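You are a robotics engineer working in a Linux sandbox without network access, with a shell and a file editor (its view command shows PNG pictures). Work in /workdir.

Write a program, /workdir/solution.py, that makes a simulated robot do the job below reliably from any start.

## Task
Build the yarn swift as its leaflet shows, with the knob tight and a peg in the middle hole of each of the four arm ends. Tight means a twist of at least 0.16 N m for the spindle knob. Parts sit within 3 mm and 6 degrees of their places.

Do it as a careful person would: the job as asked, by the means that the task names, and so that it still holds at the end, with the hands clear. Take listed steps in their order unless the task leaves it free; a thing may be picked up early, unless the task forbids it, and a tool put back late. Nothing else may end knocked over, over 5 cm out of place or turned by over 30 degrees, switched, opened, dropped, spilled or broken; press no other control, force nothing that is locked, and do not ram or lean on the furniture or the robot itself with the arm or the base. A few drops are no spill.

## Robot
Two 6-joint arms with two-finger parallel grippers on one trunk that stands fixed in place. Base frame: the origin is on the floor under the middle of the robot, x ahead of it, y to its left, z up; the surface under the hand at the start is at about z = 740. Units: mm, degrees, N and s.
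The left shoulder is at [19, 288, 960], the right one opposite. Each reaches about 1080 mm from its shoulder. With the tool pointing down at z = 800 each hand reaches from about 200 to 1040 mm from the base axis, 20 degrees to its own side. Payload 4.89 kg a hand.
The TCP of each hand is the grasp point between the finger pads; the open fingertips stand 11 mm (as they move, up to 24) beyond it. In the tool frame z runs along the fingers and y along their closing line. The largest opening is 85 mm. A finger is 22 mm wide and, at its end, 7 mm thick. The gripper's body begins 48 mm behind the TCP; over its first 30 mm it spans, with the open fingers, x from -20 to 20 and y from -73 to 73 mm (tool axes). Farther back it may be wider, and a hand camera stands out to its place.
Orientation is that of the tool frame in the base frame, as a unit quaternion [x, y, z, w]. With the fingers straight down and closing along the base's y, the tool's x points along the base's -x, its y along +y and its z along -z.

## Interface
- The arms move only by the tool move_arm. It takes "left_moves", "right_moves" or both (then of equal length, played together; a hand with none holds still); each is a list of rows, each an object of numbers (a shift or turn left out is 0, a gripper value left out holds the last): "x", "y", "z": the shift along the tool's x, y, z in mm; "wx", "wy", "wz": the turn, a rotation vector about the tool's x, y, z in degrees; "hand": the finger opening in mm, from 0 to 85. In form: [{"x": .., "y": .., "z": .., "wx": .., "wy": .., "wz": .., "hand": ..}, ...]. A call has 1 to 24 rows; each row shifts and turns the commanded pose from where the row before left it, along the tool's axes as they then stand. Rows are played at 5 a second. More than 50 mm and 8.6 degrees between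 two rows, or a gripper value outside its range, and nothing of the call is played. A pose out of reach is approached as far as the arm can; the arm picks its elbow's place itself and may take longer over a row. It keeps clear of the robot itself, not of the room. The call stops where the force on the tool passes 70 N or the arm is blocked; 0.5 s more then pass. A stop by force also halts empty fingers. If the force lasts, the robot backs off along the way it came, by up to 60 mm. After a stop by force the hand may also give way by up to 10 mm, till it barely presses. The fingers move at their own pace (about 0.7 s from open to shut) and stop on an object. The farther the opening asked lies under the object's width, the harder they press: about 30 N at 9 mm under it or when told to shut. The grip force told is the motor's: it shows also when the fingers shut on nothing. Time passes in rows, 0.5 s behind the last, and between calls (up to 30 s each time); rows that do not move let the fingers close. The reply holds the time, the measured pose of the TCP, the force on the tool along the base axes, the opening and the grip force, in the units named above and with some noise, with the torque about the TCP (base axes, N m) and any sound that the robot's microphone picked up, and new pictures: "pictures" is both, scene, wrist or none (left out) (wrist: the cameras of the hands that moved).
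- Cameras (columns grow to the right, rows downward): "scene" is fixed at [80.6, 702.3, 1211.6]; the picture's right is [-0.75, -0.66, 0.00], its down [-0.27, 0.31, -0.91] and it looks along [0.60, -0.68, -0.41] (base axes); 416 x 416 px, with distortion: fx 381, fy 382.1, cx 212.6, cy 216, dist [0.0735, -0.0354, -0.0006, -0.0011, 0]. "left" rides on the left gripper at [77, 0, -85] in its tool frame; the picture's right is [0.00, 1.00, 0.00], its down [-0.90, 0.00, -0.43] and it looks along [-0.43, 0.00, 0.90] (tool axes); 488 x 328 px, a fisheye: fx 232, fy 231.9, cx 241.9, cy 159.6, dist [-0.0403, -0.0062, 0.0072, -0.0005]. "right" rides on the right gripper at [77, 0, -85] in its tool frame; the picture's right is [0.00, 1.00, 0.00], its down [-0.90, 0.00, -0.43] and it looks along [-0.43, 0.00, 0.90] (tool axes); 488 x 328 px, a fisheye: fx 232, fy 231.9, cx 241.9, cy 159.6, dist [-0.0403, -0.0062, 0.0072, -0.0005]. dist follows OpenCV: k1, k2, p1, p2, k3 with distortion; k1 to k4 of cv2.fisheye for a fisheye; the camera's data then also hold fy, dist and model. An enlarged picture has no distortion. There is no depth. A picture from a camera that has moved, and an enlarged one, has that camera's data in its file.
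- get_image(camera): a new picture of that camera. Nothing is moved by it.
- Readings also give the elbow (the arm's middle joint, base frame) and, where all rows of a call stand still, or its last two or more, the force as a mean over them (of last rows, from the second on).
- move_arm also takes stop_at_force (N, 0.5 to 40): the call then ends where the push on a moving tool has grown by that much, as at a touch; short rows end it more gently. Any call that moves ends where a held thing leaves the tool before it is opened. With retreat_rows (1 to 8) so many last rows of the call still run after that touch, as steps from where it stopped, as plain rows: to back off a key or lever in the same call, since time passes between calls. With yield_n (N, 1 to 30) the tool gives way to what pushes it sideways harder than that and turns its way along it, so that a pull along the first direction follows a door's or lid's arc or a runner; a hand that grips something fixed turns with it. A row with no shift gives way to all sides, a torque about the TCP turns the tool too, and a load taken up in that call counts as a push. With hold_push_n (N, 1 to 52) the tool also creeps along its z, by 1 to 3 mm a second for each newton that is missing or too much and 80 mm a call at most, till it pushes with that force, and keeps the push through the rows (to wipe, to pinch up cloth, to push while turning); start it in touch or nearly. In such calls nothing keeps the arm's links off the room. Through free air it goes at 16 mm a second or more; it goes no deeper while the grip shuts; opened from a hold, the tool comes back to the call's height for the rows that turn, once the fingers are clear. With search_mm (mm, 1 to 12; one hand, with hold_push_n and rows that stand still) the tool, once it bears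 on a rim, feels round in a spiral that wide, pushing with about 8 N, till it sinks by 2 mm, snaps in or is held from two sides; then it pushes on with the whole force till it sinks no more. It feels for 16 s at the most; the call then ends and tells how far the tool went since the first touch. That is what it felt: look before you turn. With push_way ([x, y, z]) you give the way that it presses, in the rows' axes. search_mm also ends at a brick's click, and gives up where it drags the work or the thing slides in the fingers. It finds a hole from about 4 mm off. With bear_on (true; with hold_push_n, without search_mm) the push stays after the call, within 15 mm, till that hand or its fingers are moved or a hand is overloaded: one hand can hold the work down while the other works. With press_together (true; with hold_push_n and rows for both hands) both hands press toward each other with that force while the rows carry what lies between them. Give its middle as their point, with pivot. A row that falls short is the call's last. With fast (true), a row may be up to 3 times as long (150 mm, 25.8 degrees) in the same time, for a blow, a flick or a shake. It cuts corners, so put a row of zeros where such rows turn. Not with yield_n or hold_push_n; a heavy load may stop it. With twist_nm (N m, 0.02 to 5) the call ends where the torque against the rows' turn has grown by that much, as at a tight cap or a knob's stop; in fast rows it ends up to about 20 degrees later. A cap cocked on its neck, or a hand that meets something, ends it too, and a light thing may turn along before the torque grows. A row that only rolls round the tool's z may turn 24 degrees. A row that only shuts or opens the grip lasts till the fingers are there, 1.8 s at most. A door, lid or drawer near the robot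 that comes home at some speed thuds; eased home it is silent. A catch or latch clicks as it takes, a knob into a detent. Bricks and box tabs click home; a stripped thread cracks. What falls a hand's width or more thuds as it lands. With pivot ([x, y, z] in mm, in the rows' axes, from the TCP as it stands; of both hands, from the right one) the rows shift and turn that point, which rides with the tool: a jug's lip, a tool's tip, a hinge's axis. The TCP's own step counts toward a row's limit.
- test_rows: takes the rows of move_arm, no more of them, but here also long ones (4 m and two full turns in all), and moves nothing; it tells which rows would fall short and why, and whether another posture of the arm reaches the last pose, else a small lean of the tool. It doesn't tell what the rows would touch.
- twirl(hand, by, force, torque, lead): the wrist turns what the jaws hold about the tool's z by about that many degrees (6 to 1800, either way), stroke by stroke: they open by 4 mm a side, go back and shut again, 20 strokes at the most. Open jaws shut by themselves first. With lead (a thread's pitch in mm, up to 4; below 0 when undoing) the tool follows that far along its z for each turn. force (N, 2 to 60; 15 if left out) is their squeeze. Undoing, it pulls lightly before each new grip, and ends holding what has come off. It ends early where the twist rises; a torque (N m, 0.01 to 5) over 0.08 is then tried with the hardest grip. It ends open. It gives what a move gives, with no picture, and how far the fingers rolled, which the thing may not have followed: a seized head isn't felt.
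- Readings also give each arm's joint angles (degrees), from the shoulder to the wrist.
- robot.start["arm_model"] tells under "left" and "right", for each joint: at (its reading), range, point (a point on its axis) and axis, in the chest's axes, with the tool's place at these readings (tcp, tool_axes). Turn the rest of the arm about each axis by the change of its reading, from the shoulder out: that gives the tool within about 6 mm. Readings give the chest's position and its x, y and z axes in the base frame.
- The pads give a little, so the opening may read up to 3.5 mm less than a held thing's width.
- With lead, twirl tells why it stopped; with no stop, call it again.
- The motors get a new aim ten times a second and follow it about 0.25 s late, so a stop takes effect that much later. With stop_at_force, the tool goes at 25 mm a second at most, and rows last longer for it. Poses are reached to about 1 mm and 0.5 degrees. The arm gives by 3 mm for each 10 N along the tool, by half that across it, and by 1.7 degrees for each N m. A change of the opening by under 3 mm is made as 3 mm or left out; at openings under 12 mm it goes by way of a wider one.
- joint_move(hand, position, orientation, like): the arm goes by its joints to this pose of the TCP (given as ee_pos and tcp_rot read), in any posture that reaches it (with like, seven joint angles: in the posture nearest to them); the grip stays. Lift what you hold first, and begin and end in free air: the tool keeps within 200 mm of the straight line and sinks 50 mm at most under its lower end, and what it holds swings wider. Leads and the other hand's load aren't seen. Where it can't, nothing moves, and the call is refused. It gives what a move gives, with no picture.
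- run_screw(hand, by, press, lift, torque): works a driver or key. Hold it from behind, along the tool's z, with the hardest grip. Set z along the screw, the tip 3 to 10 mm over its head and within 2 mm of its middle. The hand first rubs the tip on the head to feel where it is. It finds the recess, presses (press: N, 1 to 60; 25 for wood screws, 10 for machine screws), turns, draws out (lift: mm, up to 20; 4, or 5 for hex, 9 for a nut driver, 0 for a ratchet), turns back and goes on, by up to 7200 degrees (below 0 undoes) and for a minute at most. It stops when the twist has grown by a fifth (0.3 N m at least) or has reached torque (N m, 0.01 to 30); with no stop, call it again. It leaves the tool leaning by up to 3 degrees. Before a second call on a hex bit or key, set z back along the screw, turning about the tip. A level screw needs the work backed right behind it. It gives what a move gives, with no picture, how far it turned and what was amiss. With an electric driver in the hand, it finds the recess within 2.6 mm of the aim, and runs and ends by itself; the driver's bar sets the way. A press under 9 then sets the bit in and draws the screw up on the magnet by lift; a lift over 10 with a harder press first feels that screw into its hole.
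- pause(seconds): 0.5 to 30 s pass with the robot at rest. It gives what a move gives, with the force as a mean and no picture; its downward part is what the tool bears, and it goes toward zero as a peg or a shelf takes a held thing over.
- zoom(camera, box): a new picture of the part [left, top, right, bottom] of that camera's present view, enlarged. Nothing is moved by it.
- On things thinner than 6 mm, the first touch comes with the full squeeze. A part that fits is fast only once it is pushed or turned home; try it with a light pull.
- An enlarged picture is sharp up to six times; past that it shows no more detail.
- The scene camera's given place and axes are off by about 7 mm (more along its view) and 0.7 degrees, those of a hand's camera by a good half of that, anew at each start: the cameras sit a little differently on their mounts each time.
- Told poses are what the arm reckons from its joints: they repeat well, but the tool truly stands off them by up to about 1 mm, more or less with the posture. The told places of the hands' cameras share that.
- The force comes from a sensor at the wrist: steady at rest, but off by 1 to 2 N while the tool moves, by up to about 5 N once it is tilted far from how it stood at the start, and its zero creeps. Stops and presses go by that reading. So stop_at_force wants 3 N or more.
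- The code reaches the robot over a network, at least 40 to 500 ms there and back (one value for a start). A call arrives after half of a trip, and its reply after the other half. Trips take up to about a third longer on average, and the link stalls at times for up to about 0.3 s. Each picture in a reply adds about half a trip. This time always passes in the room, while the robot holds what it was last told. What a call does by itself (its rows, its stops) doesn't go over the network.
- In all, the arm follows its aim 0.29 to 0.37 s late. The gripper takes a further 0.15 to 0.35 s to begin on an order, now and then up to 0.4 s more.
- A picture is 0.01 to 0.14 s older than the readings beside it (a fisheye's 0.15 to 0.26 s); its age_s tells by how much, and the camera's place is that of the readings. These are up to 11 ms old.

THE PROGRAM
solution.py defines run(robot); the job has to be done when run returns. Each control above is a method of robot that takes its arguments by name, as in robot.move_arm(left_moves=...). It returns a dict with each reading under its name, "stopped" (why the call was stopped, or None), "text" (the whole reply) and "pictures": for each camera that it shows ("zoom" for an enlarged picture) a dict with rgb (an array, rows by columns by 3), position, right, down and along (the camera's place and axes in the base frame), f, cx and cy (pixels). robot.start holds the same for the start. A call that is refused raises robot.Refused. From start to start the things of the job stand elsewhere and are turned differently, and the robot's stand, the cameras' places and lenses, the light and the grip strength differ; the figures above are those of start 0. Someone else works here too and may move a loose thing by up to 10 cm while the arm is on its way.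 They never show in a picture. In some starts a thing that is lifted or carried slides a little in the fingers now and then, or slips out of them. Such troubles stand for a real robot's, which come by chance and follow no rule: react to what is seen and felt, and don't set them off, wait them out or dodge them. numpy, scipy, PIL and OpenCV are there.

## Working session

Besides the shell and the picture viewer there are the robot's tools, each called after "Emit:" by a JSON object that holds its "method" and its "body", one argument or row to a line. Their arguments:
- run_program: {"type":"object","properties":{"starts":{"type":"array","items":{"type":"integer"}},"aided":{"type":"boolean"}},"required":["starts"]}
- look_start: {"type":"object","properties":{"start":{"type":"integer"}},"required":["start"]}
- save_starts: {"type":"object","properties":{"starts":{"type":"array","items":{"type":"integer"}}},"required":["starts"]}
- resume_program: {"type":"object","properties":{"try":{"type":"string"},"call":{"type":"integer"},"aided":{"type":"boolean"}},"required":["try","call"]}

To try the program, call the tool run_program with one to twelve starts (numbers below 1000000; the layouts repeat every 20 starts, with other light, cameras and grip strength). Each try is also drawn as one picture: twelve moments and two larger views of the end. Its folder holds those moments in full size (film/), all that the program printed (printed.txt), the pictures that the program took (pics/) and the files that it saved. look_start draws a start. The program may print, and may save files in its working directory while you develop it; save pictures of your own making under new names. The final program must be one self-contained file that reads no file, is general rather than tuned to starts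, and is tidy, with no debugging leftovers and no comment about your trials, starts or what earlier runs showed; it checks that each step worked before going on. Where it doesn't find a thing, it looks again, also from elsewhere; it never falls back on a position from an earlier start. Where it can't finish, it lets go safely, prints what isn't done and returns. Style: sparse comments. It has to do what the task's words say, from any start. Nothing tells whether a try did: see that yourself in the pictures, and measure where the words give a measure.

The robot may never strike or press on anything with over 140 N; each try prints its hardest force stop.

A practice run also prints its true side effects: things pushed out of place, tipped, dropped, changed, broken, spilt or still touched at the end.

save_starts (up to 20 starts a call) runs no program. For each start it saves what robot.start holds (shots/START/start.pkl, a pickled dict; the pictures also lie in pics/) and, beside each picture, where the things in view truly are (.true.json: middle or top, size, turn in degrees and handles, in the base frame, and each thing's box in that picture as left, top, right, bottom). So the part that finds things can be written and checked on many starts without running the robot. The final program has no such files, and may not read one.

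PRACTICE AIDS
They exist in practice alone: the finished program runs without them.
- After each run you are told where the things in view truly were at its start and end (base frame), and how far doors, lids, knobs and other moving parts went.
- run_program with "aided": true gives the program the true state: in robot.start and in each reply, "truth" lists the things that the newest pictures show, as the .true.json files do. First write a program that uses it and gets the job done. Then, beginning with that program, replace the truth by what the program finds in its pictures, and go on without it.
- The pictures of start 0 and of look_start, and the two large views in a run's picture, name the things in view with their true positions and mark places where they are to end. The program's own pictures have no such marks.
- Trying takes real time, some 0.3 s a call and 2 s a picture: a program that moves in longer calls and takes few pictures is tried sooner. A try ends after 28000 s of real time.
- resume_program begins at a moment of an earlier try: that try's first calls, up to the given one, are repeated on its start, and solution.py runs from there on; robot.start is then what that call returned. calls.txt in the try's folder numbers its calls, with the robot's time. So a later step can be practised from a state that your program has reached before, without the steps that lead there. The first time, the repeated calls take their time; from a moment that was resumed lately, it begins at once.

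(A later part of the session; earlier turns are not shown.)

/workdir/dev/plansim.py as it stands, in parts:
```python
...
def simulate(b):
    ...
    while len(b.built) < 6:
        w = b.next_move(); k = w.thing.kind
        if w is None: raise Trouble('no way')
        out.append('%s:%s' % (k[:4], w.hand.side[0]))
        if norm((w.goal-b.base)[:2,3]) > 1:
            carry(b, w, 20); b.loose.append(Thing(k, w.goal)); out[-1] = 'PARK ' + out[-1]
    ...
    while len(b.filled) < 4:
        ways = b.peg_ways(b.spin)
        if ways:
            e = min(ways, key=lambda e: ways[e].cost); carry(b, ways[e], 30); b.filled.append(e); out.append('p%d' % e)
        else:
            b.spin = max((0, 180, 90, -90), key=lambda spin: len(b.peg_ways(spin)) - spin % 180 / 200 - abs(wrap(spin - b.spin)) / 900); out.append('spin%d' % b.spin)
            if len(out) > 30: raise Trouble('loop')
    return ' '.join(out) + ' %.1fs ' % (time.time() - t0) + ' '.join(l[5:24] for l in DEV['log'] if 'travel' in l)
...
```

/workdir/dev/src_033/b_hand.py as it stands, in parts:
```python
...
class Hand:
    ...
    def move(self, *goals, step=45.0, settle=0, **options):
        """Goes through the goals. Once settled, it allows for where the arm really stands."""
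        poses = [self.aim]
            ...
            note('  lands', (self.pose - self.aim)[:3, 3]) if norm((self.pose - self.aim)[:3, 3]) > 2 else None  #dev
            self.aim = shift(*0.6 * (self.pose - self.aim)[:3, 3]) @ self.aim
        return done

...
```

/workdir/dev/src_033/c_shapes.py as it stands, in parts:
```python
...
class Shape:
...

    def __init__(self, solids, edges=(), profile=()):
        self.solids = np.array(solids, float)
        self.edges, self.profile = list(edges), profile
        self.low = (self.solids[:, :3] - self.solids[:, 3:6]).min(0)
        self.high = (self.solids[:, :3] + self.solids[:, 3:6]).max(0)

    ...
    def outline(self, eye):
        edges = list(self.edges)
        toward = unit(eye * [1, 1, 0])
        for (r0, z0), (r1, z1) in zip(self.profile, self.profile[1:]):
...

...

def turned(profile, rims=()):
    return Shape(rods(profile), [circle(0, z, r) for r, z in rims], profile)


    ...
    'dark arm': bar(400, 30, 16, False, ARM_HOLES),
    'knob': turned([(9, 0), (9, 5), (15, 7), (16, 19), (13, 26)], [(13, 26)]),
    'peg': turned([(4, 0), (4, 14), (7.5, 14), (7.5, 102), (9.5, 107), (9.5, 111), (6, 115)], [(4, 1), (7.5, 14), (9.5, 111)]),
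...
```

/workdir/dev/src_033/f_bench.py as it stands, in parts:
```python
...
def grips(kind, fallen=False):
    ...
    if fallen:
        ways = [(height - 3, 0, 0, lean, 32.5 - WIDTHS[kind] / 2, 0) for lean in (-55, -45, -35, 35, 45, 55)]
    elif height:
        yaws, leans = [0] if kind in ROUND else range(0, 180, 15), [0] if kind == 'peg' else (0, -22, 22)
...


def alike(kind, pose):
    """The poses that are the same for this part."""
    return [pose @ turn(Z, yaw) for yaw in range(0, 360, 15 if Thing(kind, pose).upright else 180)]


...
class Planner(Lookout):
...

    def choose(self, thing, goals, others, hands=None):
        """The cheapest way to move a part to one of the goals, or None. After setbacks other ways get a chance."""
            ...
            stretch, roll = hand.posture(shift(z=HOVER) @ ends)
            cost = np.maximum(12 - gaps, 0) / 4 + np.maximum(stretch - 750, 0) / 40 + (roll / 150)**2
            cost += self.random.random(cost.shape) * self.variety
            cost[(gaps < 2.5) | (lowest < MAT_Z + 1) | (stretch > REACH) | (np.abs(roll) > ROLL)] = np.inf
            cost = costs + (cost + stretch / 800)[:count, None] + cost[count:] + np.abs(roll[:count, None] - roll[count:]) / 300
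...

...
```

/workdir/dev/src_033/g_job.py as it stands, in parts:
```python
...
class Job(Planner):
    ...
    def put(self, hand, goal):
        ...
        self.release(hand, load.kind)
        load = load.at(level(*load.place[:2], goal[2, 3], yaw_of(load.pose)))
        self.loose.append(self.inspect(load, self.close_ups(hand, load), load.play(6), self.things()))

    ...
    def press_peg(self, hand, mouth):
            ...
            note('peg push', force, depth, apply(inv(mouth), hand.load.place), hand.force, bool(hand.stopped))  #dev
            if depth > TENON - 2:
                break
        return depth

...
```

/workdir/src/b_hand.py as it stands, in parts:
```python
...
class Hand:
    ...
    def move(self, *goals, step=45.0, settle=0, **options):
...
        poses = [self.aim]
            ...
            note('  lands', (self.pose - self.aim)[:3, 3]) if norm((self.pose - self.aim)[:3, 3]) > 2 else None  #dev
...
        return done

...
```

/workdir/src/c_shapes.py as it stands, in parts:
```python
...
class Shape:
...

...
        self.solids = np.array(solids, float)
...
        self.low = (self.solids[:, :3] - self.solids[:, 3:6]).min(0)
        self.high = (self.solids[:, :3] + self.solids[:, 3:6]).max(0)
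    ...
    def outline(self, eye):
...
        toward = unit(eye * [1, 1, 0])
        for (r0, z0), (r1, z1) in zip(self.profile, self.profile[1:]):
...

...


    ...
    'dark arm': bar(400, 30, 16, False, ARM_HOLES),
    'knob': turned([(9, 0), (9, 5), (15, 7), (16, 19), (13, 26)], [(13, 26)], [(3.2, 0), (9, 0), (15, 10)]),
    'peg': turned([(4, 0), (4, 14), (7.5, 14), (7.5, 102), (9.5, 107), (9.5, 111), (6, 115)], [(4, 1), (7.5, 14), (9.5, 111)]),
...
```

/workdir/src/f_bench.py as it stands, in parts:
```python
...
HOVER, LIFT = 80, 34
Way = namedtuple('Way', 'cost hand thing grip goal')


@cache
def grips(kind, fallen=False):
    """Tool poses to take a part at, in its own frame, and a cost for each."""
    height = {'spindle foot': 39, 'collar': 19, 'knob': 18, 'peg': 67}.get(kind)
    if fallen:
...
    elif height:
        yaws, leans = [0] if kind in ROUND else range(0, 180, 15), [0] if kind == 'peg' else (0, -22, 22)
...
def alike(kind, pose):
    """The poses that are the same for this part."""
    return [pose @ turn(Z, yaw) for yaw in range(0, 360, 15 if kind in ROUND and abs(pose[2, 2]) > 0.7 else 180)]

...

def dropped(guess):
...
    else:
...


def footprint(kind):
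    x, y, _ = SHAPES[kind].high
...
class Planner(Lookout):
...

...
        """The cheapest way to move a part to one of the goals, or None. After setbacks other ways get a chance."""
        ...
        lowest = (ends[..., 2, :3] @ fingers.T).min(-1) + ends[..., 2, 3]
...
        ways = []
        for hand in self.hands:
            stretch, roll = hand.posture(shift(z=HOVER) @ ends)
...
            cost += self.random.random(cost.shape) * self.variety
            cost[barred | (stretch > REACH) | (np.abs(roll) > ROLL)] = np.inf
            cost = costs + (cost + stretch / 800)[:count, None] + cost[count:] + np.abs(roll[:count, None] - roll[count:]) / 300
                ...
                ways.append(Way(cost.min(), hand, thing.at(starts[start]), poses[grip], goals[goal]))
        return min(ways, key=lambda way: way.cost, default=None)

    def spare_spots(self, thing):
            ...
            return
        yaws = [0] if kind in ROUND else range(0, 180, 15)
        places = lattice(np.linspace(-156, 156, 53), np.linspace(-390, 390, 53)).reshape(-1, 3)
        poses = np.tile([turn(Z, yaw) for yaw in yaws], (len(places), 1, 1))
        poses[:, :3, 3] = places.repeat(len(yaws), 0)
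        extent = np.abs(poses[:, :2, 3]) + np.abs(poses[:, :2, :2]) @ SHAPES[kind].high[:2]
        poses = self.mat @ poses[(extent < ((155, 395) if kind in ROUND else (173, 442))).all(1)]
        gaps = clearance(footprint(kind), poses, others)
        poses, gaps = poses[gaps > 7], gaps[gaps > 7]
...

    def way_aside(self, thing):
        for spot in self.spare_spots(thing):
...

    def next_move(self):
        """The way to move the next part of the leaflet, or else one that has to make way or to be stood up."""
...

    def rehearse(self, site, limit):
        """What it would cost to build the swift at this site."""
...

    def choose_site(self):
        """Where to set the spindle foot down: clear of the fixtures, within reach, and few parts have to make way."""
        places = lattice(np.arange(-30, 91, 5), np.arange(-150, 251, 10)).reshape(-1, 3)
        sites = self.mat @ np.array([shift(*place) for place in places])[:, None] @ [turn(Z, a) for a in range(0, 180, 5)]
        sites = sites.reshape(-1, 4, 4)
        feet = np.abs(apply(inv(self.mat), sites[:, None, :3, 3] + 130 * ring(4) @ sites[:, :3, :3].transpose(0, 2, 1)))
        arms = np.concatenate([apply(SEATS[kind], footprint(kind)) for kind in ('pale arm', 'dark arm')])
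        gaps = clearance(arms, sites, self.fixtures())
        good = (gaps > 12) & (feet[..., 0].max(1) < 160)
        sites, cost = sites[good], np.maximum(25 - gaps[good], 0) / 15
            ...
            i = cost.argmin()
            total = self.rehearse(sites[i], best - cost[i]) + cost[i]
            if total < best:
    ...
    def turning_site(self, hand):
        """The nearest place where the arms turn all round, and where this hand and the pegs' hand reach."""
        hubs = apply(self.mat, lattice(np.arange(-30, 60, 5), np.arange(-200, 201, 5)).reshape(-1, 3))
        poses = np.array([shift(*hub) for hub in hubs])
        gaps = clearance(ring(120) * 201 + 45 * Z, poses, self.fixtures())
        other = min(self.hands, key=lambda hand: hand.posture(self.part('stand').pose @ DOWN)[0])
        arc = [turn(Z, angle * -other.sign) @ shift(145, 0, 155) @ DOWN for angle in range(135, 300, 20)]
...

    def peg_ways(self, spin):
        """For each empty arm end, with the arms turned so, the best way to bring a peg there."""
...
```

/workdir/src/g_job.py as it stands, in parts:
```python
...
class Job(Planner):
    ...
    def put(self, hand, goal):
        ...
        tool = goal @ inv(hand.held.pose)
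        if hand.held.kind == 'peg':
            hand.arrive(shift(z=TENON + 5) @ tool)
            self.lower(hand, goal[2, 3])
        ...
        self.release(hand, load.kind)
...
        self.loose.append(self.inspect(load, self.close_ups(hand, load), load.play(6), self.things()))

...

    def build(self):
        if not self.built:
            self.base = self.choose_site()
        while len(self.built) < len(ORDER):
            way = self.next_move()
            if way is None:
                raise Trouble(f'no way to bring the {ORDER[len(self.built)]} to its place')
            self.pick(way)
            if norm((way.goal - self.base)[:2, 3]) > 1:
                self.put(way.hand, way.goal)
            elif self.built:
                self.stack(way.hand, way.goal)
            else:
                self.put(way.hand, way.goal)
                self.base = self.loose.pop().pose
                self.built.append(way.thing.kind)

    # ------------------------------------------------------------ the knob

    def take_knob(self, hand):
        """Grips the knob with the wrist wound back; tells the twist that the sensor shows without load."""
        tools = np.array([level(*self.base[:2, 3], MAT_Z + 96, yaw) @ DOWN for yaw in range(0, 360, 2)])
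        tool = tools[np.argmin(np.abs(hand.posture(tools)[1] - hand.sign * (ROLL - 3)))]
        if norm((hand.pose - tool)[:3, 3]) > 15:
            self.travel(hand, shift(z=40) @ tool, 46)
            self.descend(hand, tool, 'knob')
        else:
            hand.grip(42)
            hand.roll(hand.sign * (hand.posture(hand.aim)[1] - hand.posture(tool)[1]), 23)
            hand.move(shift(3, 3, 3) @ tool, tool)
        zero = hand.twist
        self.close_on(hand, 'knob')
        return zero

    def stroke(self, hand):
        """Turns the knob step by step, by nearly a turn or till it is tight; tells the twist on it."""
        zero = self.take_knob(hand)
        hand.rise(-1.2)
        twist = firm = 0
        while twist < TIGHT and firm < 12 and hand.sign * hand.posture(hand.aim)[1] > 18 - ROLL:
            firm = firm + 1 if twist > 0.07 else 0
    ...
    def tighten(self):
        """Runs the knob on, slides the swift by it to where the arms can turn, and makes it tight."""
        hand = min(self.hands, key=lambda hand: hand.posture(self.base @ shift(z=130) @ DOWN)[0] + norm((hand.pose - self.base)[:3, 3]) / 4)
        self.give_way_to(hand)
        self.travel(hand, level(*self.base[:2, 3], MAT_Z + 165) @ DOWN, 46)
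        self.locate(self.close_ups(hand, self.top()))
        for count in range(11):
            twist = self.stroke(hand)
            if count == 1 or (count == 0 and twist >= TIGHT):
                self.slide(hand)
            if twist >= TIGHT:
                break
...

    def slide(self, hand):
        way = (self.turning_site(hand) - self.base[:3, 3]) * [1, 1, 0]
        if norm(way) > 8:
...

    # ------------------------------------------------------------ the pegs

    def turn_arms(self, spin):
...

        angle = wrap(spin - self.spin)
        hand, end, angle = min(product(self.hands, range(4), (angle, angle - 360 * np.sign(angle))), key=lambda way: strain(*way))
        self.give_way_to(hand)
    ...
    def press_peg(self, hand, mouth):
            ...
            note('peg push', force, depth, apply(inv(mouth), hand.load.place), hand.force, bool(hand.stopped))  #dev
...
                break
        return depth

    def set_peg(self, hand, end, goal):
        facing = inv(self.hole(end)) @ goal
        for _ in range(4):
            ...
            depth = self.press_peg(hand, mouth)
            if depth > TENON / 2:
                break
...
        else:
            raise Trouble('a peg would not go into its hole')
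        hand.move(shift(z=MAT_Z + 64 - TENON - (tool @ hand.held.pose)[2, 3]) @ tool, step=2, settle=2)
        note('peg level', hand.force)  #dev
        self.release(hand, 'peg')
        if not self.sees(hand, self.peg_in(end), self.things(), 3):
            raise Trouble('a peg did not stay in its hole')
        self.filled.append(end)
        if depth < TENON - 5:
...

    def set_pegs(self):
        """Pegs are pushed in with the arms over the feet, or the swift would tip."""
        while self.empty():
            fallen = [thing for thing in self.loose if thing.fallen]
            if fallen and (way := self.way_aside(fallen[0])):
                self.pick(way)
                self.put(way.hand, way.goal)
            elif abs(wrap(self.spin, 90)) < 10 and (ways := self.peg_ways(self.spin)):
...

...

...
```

View /workdir/m.png

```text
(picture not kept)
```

```bash
cd /workdir && diff -rq src dev/src_033; cat > /tmp/e.py <<'E'
exec(open('/workdir/dev/ed.py').read())
# A: settle at the load's origin
sub('src/b_hand.py', '''"""Goes through the goals. Once settled, it allows for where the arm really stands."""''', '''"""Goes through the goals. Once settled, it allows for where the hand, or its load, really stands."""''')
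sub('src/b_hand.py', '''            self.aim = shift(*0.6 * (self.pose - self.aim)[:3, 3]) @ self.aim
''', '''            miss = (self.pose - self.aim) @ (self.held.pose if self.held else shift())
            self.aim = shift(*0.6 * miss[:3, 3]) @ self.aim
''')
# B: a peg on the rim is not pushed on
sub('src/g_job.py', '''            if depth > TENON - 2:
                break
''', '''            if not 3 < depth < TENON - 2:
                break
''')
sub('src/g_job.py', '''            hand.move(shift(z=MAT_Z + 64 - TENON - (tool @ hand.held.pose)[2, 3]) @ tool, step=2, settle=2)
            note('peg level', hand.force)  #dev
            if depth > TENON / 2:
                break
            hand.rise(TENON + 20, step=5, settle=3)
''', '''            if depth > TENON / 2:
                break
            hand.move(shift(z=20) @ tool, step=3, settle=3)
''')
sub('src/g_job.py', '''            raise Trouble('a peg would not go into its hole')
''', '''            raise Trouble('a peg would not go into its hole')
        hand.move(shift(z=MAT_Z + 64 - TENON - (tool @ hand.held.pose)[2, 3]) @ tool, step=2, settle=2)
        note('peg level', hand.force)  #dev
''')
# the knob from below
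sub('src/c_shapes.py', '''    def __init__(self, solids, edges=(), profile=()):
        self.solids = np.array(solids, float)
        self.edges, self.profile = list(edges), profile
''', '''    def __init__(self, solids, edges=(), profile=(), underside=()):
        self.solids = np.array(solids, float)
        self.edges, self.profile, self.underside = list(edges), profile, underside
''')
sub('src/c_shapes.py', '''        edges = list(self.edges)
''', '''        edges = list(self.underside if self.underside and eye[2] < self.high[2] / 2 else self.edges)
''')
sub('src/c_shapes.py', '''def turned(profile, rims=()):
    return Shape(rods(profile), [circle(0, z, r) for r, z in rims], profile)
''', '''def turned(profile, rims=(), rims_below=()):
    return Shape(rods(profile), [circle(0, z, r) for r, z in rims], profile, [circle(0, z, r) for r, z in rims_below])
''')
sub('src/c_shapes.py', '''(16, 19), (13, 26)], [(13, 26)]),''', '''(16, 19), (13, 26)], [(13, 26)], [(3.2, 0), (9, 0), (15, 10)]),''')
# fallen round parts
sub('src/f_bench.py', '''        ways = [(height - 3, 0, 0, lean, 32.5 - WIDTHS[kind] / 2, 0) for lean in (-55, -45, -35, 35, 45, 55)]
''', '''        ways = [(height - (3 if lean <= 90 else 7), 0, 0, sign * lean, (26 if lean == 90 else 32.5) - WIDTHS[kind] / 2, 0)
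                for lean in (35, 45, 55, 90, 125, 135, 145) for sign in (-1, 1)]
''')
sub('src/f_bench.py', '''range(0, 360, 15 if Thing(kind, pose).upright else 180)]''', '''range(0, 360, 15 if kind in ROUND and abs(pose[2, 2]) > 0.7 else 180)]''')
block('src/f_bench.py', 'def dropped(guess):', 'def footprint', '''def dropped(guess):
    """How a part that was dropped may lie at this place: on its side, upside down, or with an end propped up."""
    if guess.kind in ROUND:
        ways = [turn(Z, yaw) @ on_side(guess.kind) for yaw in range(0, 360, 180 if guess.kind == 'peg' else 20)]
        ways += [turn(Y, 180, 13 * Z)] * (guess.kind == 'knob')
    else:
        ways = [shift(z=12) @ turn(Y, lean) for lean in (-4, 4)]
    return [guess.at(guess.pose @ way) for way in ways]


''')
sub('src/f_bench.py', '''            cost = np.maximum(12 - gaps, 0) / 4 + np.maximum(stretch - 750, 0) / 40 + (roll / 150)**2
''', '''            cost = np.maximum(12 - gaps, 0)**2 / 12 + np.maximum(stretch - 750, 0) / 40 + (roll / 150)**2
''')
sub('src/f_bench.py', '''        ways = []
        for hand in hands or self.hands:
''', '''        barred = (gaps < 2.5) | (lowest < MAT_Z + 1) | (ends[..., 2, 2] > -0.5)
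        ways = []
        for hand in self.hands:
''')
sub('src/f_bench.py', '''cost[(gaps < 2.5) | (lowest < MAT_Z + 1) | (stretch > REACH)''', '''cost[barred | (stretch > REACH)''')
sub('src/f_bench.py', 'def choose(self, thing, goals, others, hands=None):', 'def choose(self, thing, goals, others):')
sub('src/g_job.py', '''        load = load.at(level(*load.place[:2], goal[2, 3], yaw_of(load.pose)))
''', '''        load = load.at(shift(*(load.pose - goal)[:2, 3]) @ goal)
''')
E
python3 /tmp/e.py && grep -n "choose(" src/*.py | cut -c1-150
```

```text
src/f_bench.py:384:    def choose(self, thing, goals, others):
src/f_bench.py:423:            if self.choose(thing.at(poses[i]), alike(kind, self.seat(kind)), self.fixtures()):
src/f_bench.py:429:                if way := self.choose(thing, alike(thing.kind, spot), self.things(but=thing)):
src/f_bench.py:440:        if not thing.fallen and (way := self.choose(thing, goals, others)):
src/f_bench.py:443:            if not thing.fallen and self.choose(thing, goals, [t for t in others if t is not other]):
src/f_bench.py:517:            found = [trial.choose(peg, goals, trial.things(but=peg)) for peg in self.loose if peg.kind == 'peg' and peg.upright]
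```

```bash
cd /workdir && cat > /tmp/e.py <<'E'
exec(open('/workdir/dev/ed.py').read())
F, G = 'src/f_bench.py', 'src/g_job.py'
block(F, '    def way_aside(self, thing):', '    def next_move', '''    def way_to_spare_spot(self, thing):
        for spot in self.spare_spots(thing):
            if not np.allclose(np.abs(inv(spot) @ thing.pose)[:2], np.eye(4)[:2], atol=[0.1, 0.1, 0.5, 12]):
                if way := self.choose(thing, alike(thing.kind, spot), self.things(but=thing)):
                    return way
        return None

    def way_aside(self, thing):
        """The way to a spare spot. A fallen part that cannot be stood up at once is first laid out in the open."""
        way, others = self.way_to_spare_spot(thing), self.things(but=thing)
        if way or not thing.fallen:
            return way
        spots = self.places(range(-120, 121, 30), range(-330, 331, 30))
        spots = spots[clearance(ring(12) * 45 + 8 * Z, spots, others) > 25]
        for spot, yaw in product(sorted(spots, key=lambda T: norm(T[:3, 3] - thing.place))[:15:3], range(0, 360, 45)):
            way = self.choose(thing, [spot @ turn(Z, yaw) @ on_side(thing.kind)], others)
            if way and self.after(way).way_to_spare_spot(thing.at(way.goal)):
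                return way
        return None

    def after(self, way):
        """How things would stand after this move."""
        trial = copy(self)
        trial.take_off(way.thing)
        if norm((way.goal - self.base)[:2, 3]) < 1:
            trial.built = [*self.built, way.thing.kind]
        else:
            trial.loose.append(way.thing.at(way.goal))
        return trial

''')
block(F, '    def rehearse(self, site, limit):', '    def choose_site', '''    def rehearse(self, limit=80):
        """What it would cost to build the rest of the swift where it stands."""
        trial, total = self, 0 if self.arm_gaps([self.base])[0] > 10 else np.inf
        while len(trial.built) < len(ORDER) and total < limit:
            way = trial.next_move()
            if way is None:
                return np.inf
            trial, total = trial.after(way), total + way.cost + 2
        return total if total < limit else np.inf

    def arm_gaps(self, sites):
        arms = np.concatenate([apply(SEATS[kind], footprint(kind)) for kind in ('pale arm', 'dark arm')])
        return clearance(arms, sites, self.fixtures())

    def turning_gaps(self, sites):
        return clearance(ring(120) * 201 + 45 * Z, sites, self.fixtures())

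    def turns_freely(self):
        return self.turning_gaps([self.base])[0] > 6

''')
sub(F, '''        places = lattice(np.arange(-30, 91, 5), np.arange(-150, 251, 10)).reshape(-1, 3)
        sites = self.mat @ np.array([shift(*place) for place in places])[:, None] @ [turn(Z, a) for a in range(0, 180, 5)]
        sites = sites.reshape(-1, 4, 4)
''', '''        sites = self.places(range(-30, 91, 5), range(-150, 251, 10), range(0, 180, 5))
''')
sub(F, '''        arms = np.concatenate([apply(SEATS[kind], footprint(kind)) for kind in ('pale arm', 'dark arm')])
        gaps = clearance(arms, sites, self.fixtures())
''', '''        gaps = self.arm_gaps(sites)
''')
sub(F, 'total = self.rehearse(sites[i], best - cost[i]) + cost[i]', 'total = self.at(sites[i]).rehearse(best - cost[i]) + cost[i]')
sub(F, '''        hubs = apply(self.mat, lattice(np.arange(-30, 60, 5), np.arange(-200, 201, 5)).reshape(-1, 3))
        poses = np.array([shift(*hub) for hub in hubs])
        gaps = clearance(ring(120) * 201 + 45 * Z, poses, self.fixtures())
''', '''        poses = self.places(range(-30, 60, 5), range(-200, 201, 5))
        hubs, gaps = poses[:, :3, 3], self.turning_gaps(poses)
''')
sub(F, '''        yaws = [0] if kind in ROUND else range(0, 180, 15)
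        places = lattice(np.linspace(-156, 156, 53), np.linspace(-390, 390, 53)).reshape(-1, 3)
        poses = np.tile([turn(Z, yaw) for yaw in yaws], (len(places), 1, 1))
        poses[:, :3, 3] = places.repeat(len(yaws), 0)
        extent = np.abs(poses[:, :2, 3]) + np.abs(poses[:, :2, :2]) @ SHAPES[kind].high[:2]
        poses = self.mat @ poses[(extent < ((155, 395) if kind in ROUND else (173, 442))).all(1)]
''', '''        poses = self.places(range(-156, 157, 6), range(-390, 391, 15), [0] if kind in ROUND else range(0, 180, 15))
        extent = np.abs(inv(self.mat) @ poses)[:, :2] @ [*SHAPES[kind].high, 1]
        poses = poses[(extent < ((155, 395) if kind in ROUND else (173, 442))).all(1)]
''')
sub(F, '''    def choose(self, thing, goals, others):''', '''    def places(self, xs, ys, yaws=(0,)):
        """Poses on a grid on the mat."""
        shifts = np.array([shift(x, y) for x, y in product(xs, ys)])
        return (self.mat @ shifts[:, None] @ [turn(Z, yaw) for yaw in yaws]).reshape(-1, 4, 4)

    def at(self, base):
        """How things would stand with the swift there."""
        trial = copy(self)
        trial.base = base
        return trial

    def choose(self, thing, goals, others):''')
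block(F, '    def peg_ways(self, spin):', None, '''    def way_to_room(self, good):
        """The shortest clear way to drag the swift to a place that passes this test."""
        body = apply(inv(self.base), np.concatenate([thing.surface for thing in self.swift()]))
        others = [*self.loose, Thing('behind', self.mat)]
        least = min(5, clearance(body, [self.base], others)[0] - 0.5)
        for way in sorted((self.places(range(-30, 46, 25), range(-200, 251, 25)) - self.base)[:, :3, 3], key=norm):
            path = [shift(*way * k) @ self.base for k in np.linspace(0, 1, int(norm(way) / 8) + 2)]
            if norm(way) > 20 and clearance(body, path, others).min() > least and good(self.at(path[-1])):
                return way
        raise Trouble('no room to go on, wherever the swift stands')

    def peg_ways(self, spin):
        """For each empty arm end, with the arms turned so, the best way to bring a peg there."""
        trial = copy(self)
        trial.spin, ways = spin, []
        for end in self.empty():
            goals = [trial.hole(end) @ level(0, 0, -TENON, yaw) for yaw in (0, 180)]
            pegs = [thing for thing in self.loose if thing.kind == 'peg' and thing.upright]
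            ways.append(cheapest(trial.choose(peg, goals, trial.things(but=peg)) for peg in pegs))
        return list(filter(None, ways))

    def next_peg(self):
        """The way to move the next peg, or None, and how the arms have to stand for it: over the feet, lest the swift tip."""
        way = cheapest(self.way_aside(thing) for thing in self.loose if thing.fallen)
        if way or (abs(wrap(self.spin, 90)) < 10 and (way := cheapest(self.peg_ways(self.spin)))):
            return way, self.spin
        ways = {spin: self.peg_ways(spin) for spin in (0, 180, 90, -90) if abs(wrap(spin - self.spin)) > 9}
        spin = max(ways, key=lambda spin: len(ways[spin]) - spin % 180 / 200 - abs(wrap(spin - self.spin)) / 900)
        return cheapest(ways[spin]), spin
''')
sub(F, '''        return min(ways, key=lambda way: way.cost, default=None)
''', '''        return cheapest(ways)
''')
sub(F, '''Way = namedtuple('Way', 'cost hand thing grip goal')
''', '''Way = namedtuple('Way', 'cost hand thing grip goal')


def cheapest(ways):
    return min(filter(None, ways), key=lambda way: way.cost, default=None)
''')

sub(G, '''        if hand.held.kind == 'peg':
            hand.arrive''', '''        if hand.held.kind == 'peg' and hand.load.upright:
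            hand.arrive''')
block(G, '    def build(self):', '    # ------------------------------------------------------------ the knob', '''    def build(self):
        if not self.built:
            self.base = self.choose_site()
        for _ in range(18):
            if self.built == ORDER:
                return
            if way := self.next_move():
                self.bring(way)
            elif self.built:
                self.drag(self.way_to_room(lambda trial: trial.rehearse() < np.inf))
            else:
                break
        raise Trouble('no way to bring the parts to their places')

    def bring(self, way):
        self.pick(way)
        if norm((way.goal - self.base)[:2, 3]) > 1:
            self.put(way.hand, way.goal)
        elif self.built:
            self.stack(way.hand, way.goal)
        else:
            self.put(way.hand, way.goal)
            self.base = self.loose.pop().pose
            self.built.append(way.thing.kind)

    def over_hub(self, way=np.zeros(3)):
        """Brings the hand that is best for this way over the spindle, and measures where the swift stands."""
        tools = [T @ self.base @ shift(z=130) @ DOWN for T in (shift(), shift(*way))]
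        hand = min(self.hands, key=lambda hand: hand.posture(tools)[0].max() + norm((hand.pose - self.base)[:3, 3]) / 4)
        self.give_way_to(hand)
        self.travel(hand, level(*self.base[:2, 3], MAT_Z + 165) @ DOWN, 46)
        self.locate(self.close_ups(hand, self.top()))
        return hand

    def slide(self, hand, way):
        if norm(way) > 8:
            self.base = shift(*way) @ self.base
            if not hand.move(shift(*way) @ hand.aim, stop_at_force=12):
                raise Trouble('the swift caught on something')

    def drag(self, way):
        """Slides the swift over the mat by its knob, or by the tip of its spindle."""
        note('DRAG', way)  #dev
        hand, kind = self.over_hub(way), 'knob' if 'knob' in self.built else 'spindle foot'
        self.descend(hand, level(*self.base[:2, 3], MAT_Z + 93) @ DOWN, kind)
        self.close_on(hand, kind)
        self.slide(hand, way)
        self.release(hand, kind)
        self.locate(self.close_ups(hand, self.top()), 14)

''')
sub(G, '''        hand = min(self.hands, key=lambda hand: hand.posture(self.base @ shift(z=130) @ DOWN)[0] + norm((hand.pose - self.base)[:3, 3]) / 4)
        self.give_way_to(hand)
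        self.travel(hand, level(*self.base[:2, 3], MAT_Z + 165) @ DOWN, 46)
        self.locate(self.close_ups(hand, self.top()))
        for count''', '''        hand = self.over_hub()
        for count''')
sub(G, '''                self.slide(hand)
''', '''                self.slide(hand, self.turning_site(hand) - self.base[:3, 3])
''')
block(G, '''    def slide(self, hand):
''', '    # ------------------------------------------------------------ the pegs', '')
sub(G, '''        angle = wrap(spin - self.spin)
        hand, end''', '''        if not self.turns_freely():
            self.drag(self.way_to_room(Planner.turns_freely))
        angle = wrap(spin - self.spin)
        hand, end''')
sub(G, '''    def set_peg(self, hand, end, goal):
''', '''    def set_peg(self, hand, goal):
        end = min(self.empty(), key=lambda end: norm((self.hole(end) - goal)[:3, 3]))
''')
block(G, '    def set_pegs(self):', '    # ------------------------------------------------------------ mishaps', '''    def set_pegs(self):
        for _ in range(18):
            if not self.empty():
                break
            way, spin = self.next_peg()
            if way is None:
                self.drag(self.way_to_room(lambda trial: trial.next_peg()[0]))
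            elif spin != self.spin:
                self.turn_arms(spin)
            else:
                self.pick(way)
                (self.put if way.thing.fallen else self.set_peg)(way.hand, way.goal)
        if self.empty():
            raise Trouble('no way to bring a peg to an empty hole')
        if abs(wrap(self.spin, 180)) > 3:
            self.turn_arms(self.spin - wrap(self.spin, 180))

''')
sub('dev/plansim.py', '''        ways = b.peg_ways(b.spin)
        if ways:
            e = min(ways, key=lambda e: ways[e].cost); carry(b, ways[e], 30); b.filled.append(e); out.append('p%d' % e)
        else:
            b.spin = max((0, 180, 90, -90), key=lambda spin: len(b.peg_ways(spin)) - spin % 180 / 200 - abs(wrap(spin - b.spin)) / 900); out.append('spin%d' % b.spin)
''', '''        way, spin = b.next_peg()
        if way is None: raise Trouble('no peg way')
        if spin == b.spin:
            e = min(b.empty(), key=lambda end: norm((b.hole(end) - way.goal)[:3, 3])); carry(b, way, 30); b.filled.append(e); out.append('p%d' % e)
        else:
            b.spin = spin; out.append('spin%d%s' % (b.spin, '' if b.turns_freely() else '!'))
''')
sub('dev/plansim.py', '''        w = b.next_move(); k = w.thing.kind
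        if w is None: raise Trouble('no way')
''', '''        w = b.next_move()
        if w is None: raise Trouble('no way')
        k = w.thing.kind
''')
sub('dev/plansim.py', "out.append('%s:%s' % (k[:4], w.hand.side[0]))", "out.append('%s:%s%.0f' % (k[:2], w.hand.side[0], w.cost))")
E
python3 /tmp/e.py && sh dev/build.sh && python3 dev/undef.py; timeout 560 python3 dev/plansim.py | cut -c1-200
```

```text
1609 solution.py
undefined {'STATE'}
attrs {'__dict__'}
unused {None, '__getattr__', '_', 'onward', 'sys', 'X'}
0 site [ -5. -10. 125.] 1.2s PARK da:l1 sp:r1 cr:l2 co:l1 pa:l1 da:r1 kn:r1 p1 p2 p0 spin180 p3 0.2s 
1 site [  5. 130. 125.] 1.1s sp:r4 cr:l2 co:l1 pa:l1 da:l2 kn:l2 p1 p2 p0 spin180 p3 0.2s 
2 site [ 20. 100.  30.] 1.0s sp:l2 cr:l2 co:l2 pa:l1 da:l1 kn:l1 p2 p3 p1 p0 0.2s 
3 site [  0.   0. 125.] 1.2s PARK da:l1 sp:r1 cr:l2 co:l1 pa:l1 da:r1 kn:r1 p1 p2 p0 p3 0.3s 
4 site [ -5. -30. 125.] 1.1s PARK da:l2 sp:l4 cr:l2 co:l2 pa:l1 da:l2 kn:r1 p1 p2 p0 spin180 p3 0.2s 
5 site [  0. -50. 120.] 1.1s PARK da:l1 sp:l1 cr:l2 co:l1 pa:l1 da:r1 kn:r1 p1 p2 p3 p0 0.3s 
6 site [-30.  90. 110.] 1.2s PARK pa:l1 sp:l1 cr:l2 co:l1 pa:r1 da:l2 kn:r1 p1 p2 p0 spin180 p3 0.3s travel right 10.78 
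7 site [ 40. 100. 135.] 0.9s sp:l1 cr:l2 co:l1 pa:l1 da:l2 kn:l2 p1 p0 p2 spin180 p3 0.2s 
8 site [ 40. 130. 135.] 0.8s sp:l1 cr:l2 co:l1 pa:l1 da:l2 kn:l2 p1 p0 p2 spin180 p3 0.2s 
9 site [-10.   0. 120.] 1.0s PARK da:l1 sp:l2 cr:l2 co:l2 pa:l1 da:l2 kn:l1 p1 p2 p0 spin180 p3 0.3s 
10 site [ 10. 100. 120.] 1.1s sp:r1 cr:l2 co:l1 pa:l1 da:r1 kn:r1 p1 p2 p0 spin180 p3 0.3s 
11 site [  0. -70. 125.] 1.4s PARK da:l1 sp:l1 cr:l2 co:l1 pa:l1 da:r1 kn:r4 p1 p2 p0 spin180 p3 0.2s 
12 site [ 15. 120. 125.] 1.3s sp:l1 cr:l2 co:l1 pa:l1 da:l2 kn:l1 p1 p2 p0 spin180 p3 0.2s 
13 site [ -0.   0. 125.] 1.2s PARK da:l1 sp:l1 cr:l2 co:l1 pa:l1 da:r1 kn:r1 p3 p1 p2 p0 0.3s 
14 site [-10. -40. 120.] 1.0s PARK da:l1 sp:l4 cr:l2 co:l1 pa:l1 da:l2 kn:r2 p1 p2 p0 spin180 p3 0.2s 
15 site [  0.  10. 125.] 0.9s PARK da:l1 sp:l1 cr:l2 co:l1 pa:l1 da:l2 kn:l1 p1 p2 p0 spin180 p3 0.2s 
16 site [ 20. 100.  30.] 1.2s sp:l1 cr:l2 co:l2 pa:l1 da:l1 kn:r2 p2 p3 p1 spin180 p0 0.2s 
17 site [ 20. 140. 130.] 0.8s sp:r1 cr:l2 co:l1 pa:l1 da:l2 kn:r1 p1 p2 p0 spin180 p3 0.2s 
18 site [  0.   0. 125.] 1.2s PARK da:r1 sp:l1 cr:l2 co:l1 pa:l1 da:r1 kn:r3 p1 p2 p0 p3 0.5s travel left 10.64 1 travel left 5.66 95
19 site [ -0. 100.  90.] 0.8s sp:l1 cr:l2 co:l1 pa:l1 da:l1 kn:r1 p1 p2 spin180 p3 p0 0.3s 
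```

```bash
cd /workdir && python3 dev/margins.py 031 032 033 | cut -c1-130
```

```text
feet                   n= 33 med 0.71  0.55:032_18@810 0.55:032_18@892 0.57:032_18@838 0.57:032_18@865
load collar            n= 27 med 0.84  0.40:031_4@158 0.71:033_36@179 0.74:031_6@181 0.78:031_9@219
load cross foot        n= 29 med 0.93  0.73:033_35@143 0.80:033_31@178 0.80:033_38@156 0.81:031_5@161
load dark arm          n= 39 med 0.85  0.61:031_6@267 0.68:032_15@348 0.70:032_14@352 0.73:033_41@264
load knob              n= 24 med 0.81  0.65:033_32@368 0.69:031_10@326 0.69:031_5@378 0.69:033_41@296
load pale arm          n= 27 med 0.87  0.67:032_17@280 0.74:033_22@204 0.75:033_37@248 0.76:031_9@262
load peg               n=196 med 0.74  0.47:033_38@638 0.49:033_22@567 0.50:031_9@643 0.51:031_2@675
load spindle foot      n= 28 med 0.70  0.40:031_2@112 0.42:031_5@131 0.55:033_34@108 0.58:033_35@115
on spindle collar      n= 27 med 0.95  0.86:031_4@179 0.88:032_18@230 0.91:033_36@217 0.93:032_12@196
on spindle cross foot  n= 28 med 0.98  0.95:033_33@207 0.96:031_9@200 0.96:033_35@167 0.96:033_36@156
on spindle dark arm    n= 26 med 0.94  0.86:032_17@328 0.87:032_11@324 0.90:033_39@272 0.91:031_5@360
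on spindle knob        n= 24 med 0.94  0.81:031_6@312 0.81:033_41@323 0.85:031_9@359 0.88:031_10@336
on spindle pale arm    n= 26 med 0.94  0.85:032_17@292 0.88:032_11@276 0.88:033_41@244 0.89:032_15@328
see arms               n=106 med 0.87  0.72:031_6@319 0.72:033_36@624 0.74:031_6@526 0.76:031_4@659
see collar             n= 70 med 0.94  0.86:031_2@182 0.86:033_22@157 0.88:032_11@215 0.88:032_15@244
see cross foot         n= 63 med 1.00  0.85:031_6@128 0.85:033_41@100 0.91:032_19@138 0.91:032_19@171
see dark arm           n=141 med 0.90  0.23:033_36@784 0.72:033_38@105 0.78:033_34@554 0.80:032_11@608
see feet               n=185 med 0.79  0.31:033_35@552 0.40:032_16@769 0.52:031_6@667 0.52:033_32@846
see knob               n= 87 med 0.92  0.69:033_39@279 0.71:031_9@582 0.73:031_3@314 0.73:031_5@367
see pale arm           n=137 med 0.94  0.81:031_5@327 0.81:031_6@213 0.82:032_17@233 0.82:033_35@271
see peg                n=198 med 0.88  0.64:033_32@719 0.64:033_39@597 0.65:031_3@592 0.65:032_17@864
see spindle foot       n=120 med 0.82  0.65:033_32@119 0.69:032_19@132 0.70:031_4@112 0.70:031_5@121
sees peg               n= 22 med 0.38  0.26:032_18@804 0.27:032_14@784 0.27:032_14@842 0.27:032_14@860
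sees spindle           n=  1 med 0.56  0.56:031_9@64
spot arms              n= 32 med 0.80  0.69:032_11@686 0.69:032_17@848 0.72:032_18@810 0.72:032_18@838
spot collar            n= 45 med 1.00  0.90:031_4@62 0.90:032_16@186 0.90:032_16@60 0.90:032_16@95
spot cross foot        n= 38 med 0.86  0.75:031_5@68 0.75:031_6@61 0.77:031_4@62 0.77:031_7@67
spot dark arm          n= 65 med 0.94  0.86:032_12@220 0.87:032_12@249 0.87:032_12@479 0.87:032_19@94
spot feet              n= 26 med 0.73  0.66:032_17@252 0.67:032_12@276 0.67:032_12@451 0.68:032_18@255
spot knob              n= 79 med 0.92  0.63:032_15@428 0.68:032_15@398 0.71:031_2@71 0.72:032_15@404
spot pale arm          n= 56 med 0.99  0.87:031_2@287 0.97:032_12@153 0.97:032_19@228 0.97:032_19@246
spot peg               n=  4 med 0.75  0.73:032_14@728 0.73:032_14@766 0.77:032_14@803 0.88:032_17@848
spot spindle foot      n= 37 med 0.76  0.56:033_31@70 0.62:031_9@64 0.64:033_38@63 0.65:031_3@60
```

```bash
cd /workdir && cat > /tmp/a.py <<'E'
exec(open('/workdir/dev/lib.py').read())
ims, names = [], []
for run, kind, clock, sh in [('031_start4', 'collar', 158, .40), ('033_start35', 'feet', 552, .31), ('033_start31', 'spindle foot', 70, .56), ('033_start38', 'peg', 638, .47), ('031_start2', 'spindle foot', 112, .40), ('033_start22', 'peg', 567, .49)]:
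    log = load(run)
    f = [f for f in log['fits'] if f['thing'][0] == kind and abs(f['clock'] - clock) < 0.8 and abs(f['share'] - sh) < .011][0]
    t, vs, sp, o, ax = case(log, f)
    for v in vs[:2 if kind != 'spindle foot' else 1]: ims.append(marks(v, t.at(f['out']), o)); names.append('%s %s %d %.2f' % (run[9:], kind, clock, f['share']))
show(ims[:8], names[:8], 4, 380)
E
timeout 550 python3 /tmp/a.py
```

```text
(no output)
```

View /workdir/m.png

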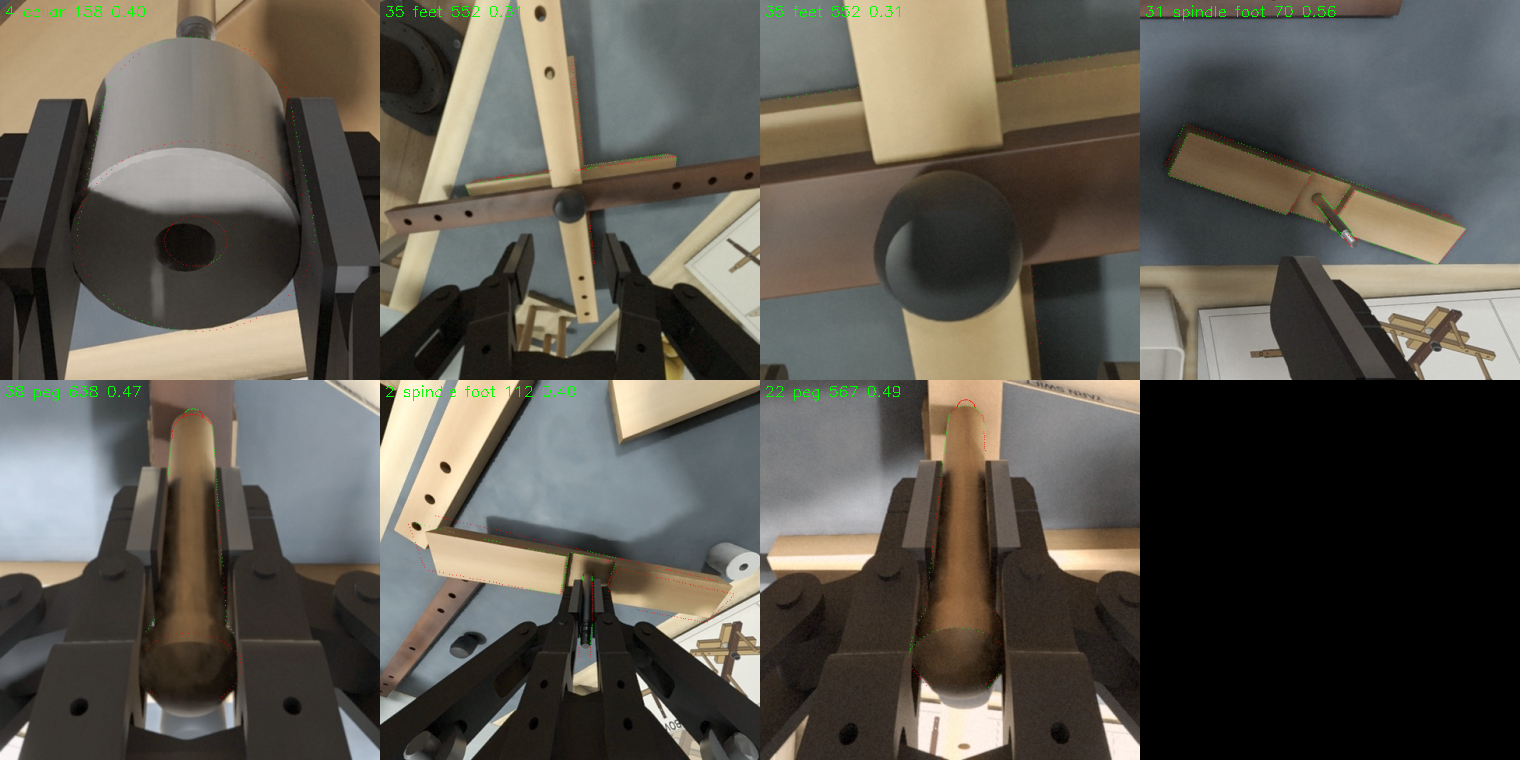

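```bash
cd /workdir && cat > /tmp/a.py <<'E'
exec(open('/workdir/dev/lib.py').read())
import collections
res = collections.defaultdict(list)
for d in sorted(glob.glob('/workdir/runs/03[13]_*')):
    log = pickle.load(open(d + '/log.pkl', 'rb'))
    last = None
    for f in log['fits']:
        if f['axes'] is not None and f['spread'][0] == 0:
            k = f['thing'][0]
            hand = [t for t in f['views'][0][2] if t[0] == 'hand'][0][1]
            def lateral(T):
                # where the part's axis or centre line passes the pads
                p = apply(inv(T), apply(hand, 12 * Z)); p[1] = 0
                if k in ROUND or k == 'spindle foot': p[0] = 0
                return apply(inv(hand), apply(T, p))[1]
            if (k, round(f['thing'][1][2, 3])) and (last is None or last[0] != k or f['clock'] - last[1] > 15) and f['share'] > .6:
                res[k].append((lateral(f['thing'][1]), lateral(f['out'])))
            last = k, f['clock']
for k, v in res.items():
    v = np.array(v); print('%-13s n=%d guess sd %.2f max %.2f | found mean %.2f sd %.2f max %.2f | change sd %.2f max %.2f' % (k, len(v), v[:,0].std(), abs(v[:,0]).max(), v[:,1].mean(), v[:,1].std(), abs(v[:,1]).max(), (v[:,1]-v[:,0]).std(), abs(v[:,1]-v[:,0]).max()))
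E
timeout 550 python3 /tmp/a.py; grep -A3 "load collar" runs/031_start4/notes.txt | cut -c1-120
```

```text
spindle foot  n=16 guess sd 0.20 max 0.36 | found mean 0.11 sd 0.42 max 0.79 | change sd 0.41 max 0.73
cross foot    n=21 guess sd 0.25 max 0.57 | found mean -0.06 sd 0.29 max 0.72 | change sd 0.35 max 0.59
collar        n=19 guess sd 0.40 max 1.17 | found mean 0.26 sd 0.30 max 0.81 | change sd 0.47 max 1.19
pale arm      n=21 guess sd 0.24 max 0.61 | found mean -0.12 sd 0.30 max 0.93 | change sd 0.27 max 0.69
dark arm      n=29 guess sd 0.41 max 1.10 | found mean -0.09 sd 0.33 max 0.75 | change sd 0.45 max 0.91
knob          n=19 guess sd 0.46 max 1.21 | found mean -0.05 sd 0.26 max 0.69 | change sd 0.43 max 0.65
peg           n=84 guess sd 0.37 max 1.00 | found mean -0.05 sd 0.41 max 0.93 | change sd 0.46 max 1.10
 158 load collar [ 1.07 -0.14 -0.23 -0.03  3.21] 0.40 OFF [-0.1  0.6 -0.6] 0 tilt 1
 158 load again [ 3.84 -0.93 -3.6   0.1   1.08] 0.64 OFF [ 3.  -1.2 -3.9] 0 tilt 1
 160 arrive [-0.18 -0.14  0.55] [ 0.55 -0.51 -0.31]
 162 -- lower  call 115
```

```bash
cd /workdir && cat > /tmp/a.py <<'E'
exec(open('/workdir/dev/lib.py').read())
import collections
res = collections.defaultdict(list)
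for d in sorted(glob.glob('/workdir/runs/031_*')) + sorted(glob.glob('/workdir/runs/033_*'))[:5]:
    log = pickle.load(open(d + '/log.pkl', 'rb'))
    last = None
    for f in log['fits']:
        if f['axes'] is not None and f['spread'][0] == 0:
            k = f['thing'][0]
            first = last is None or last[0] != k or f['clock'] - last[1] > 15
            last = k, f['clock']
            if not first or k not in ('collar', 'knob'): continue
            hand = [t for t in f['views'][0][2] if t[0] == 'hand'][0][1]
            t, vs, sp, o, ax = case(log, f)
            p = apply(inv(t.pose), apply(hand, 12 * Z)); p[:2] = 0
            y = apply(inv(hand), apply(t.pose, p))[1]
            c = t.at(shift(*-y * hand[:3, 1]) @ t.pose)
            tr = [x for x in f['truth'] if NAMES.get(x['name']) == k][0]
            row = []
            for g, s in ((t, .7), (c, .7), (c, 1.2)):
                r, share = fit(g, vs, (0, s, *sp[2:]), o, ax)
                row += [share, lean_of(r.pose) - tr['tilt']]
            res[k].append(row)
            if min(row[::2]) < .68: print(d[-12:], k, '%.1f' % y, np.array(row))
for k, v in res.items(): v = np.array(v); print(k, len(v), v[:, ::2].mean(0), v[:, ::2].min(0), abs(v[:, 1::2]).mean(0))
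E
timeout 550 python3 /tmp/a.py
```

```text
s/031_start4 collar 0.7 [0.36 2.76 0.76 0.13 0.8  0.13]
collar 13 [0.84 0.87 0.87] [0.36 0.76 0.78] [1.   0.78 0.8 ]
knob 12 [0.82 0.79 0.79] [0.69 0.69 0.69] [0.67 0.68 0.69]
```

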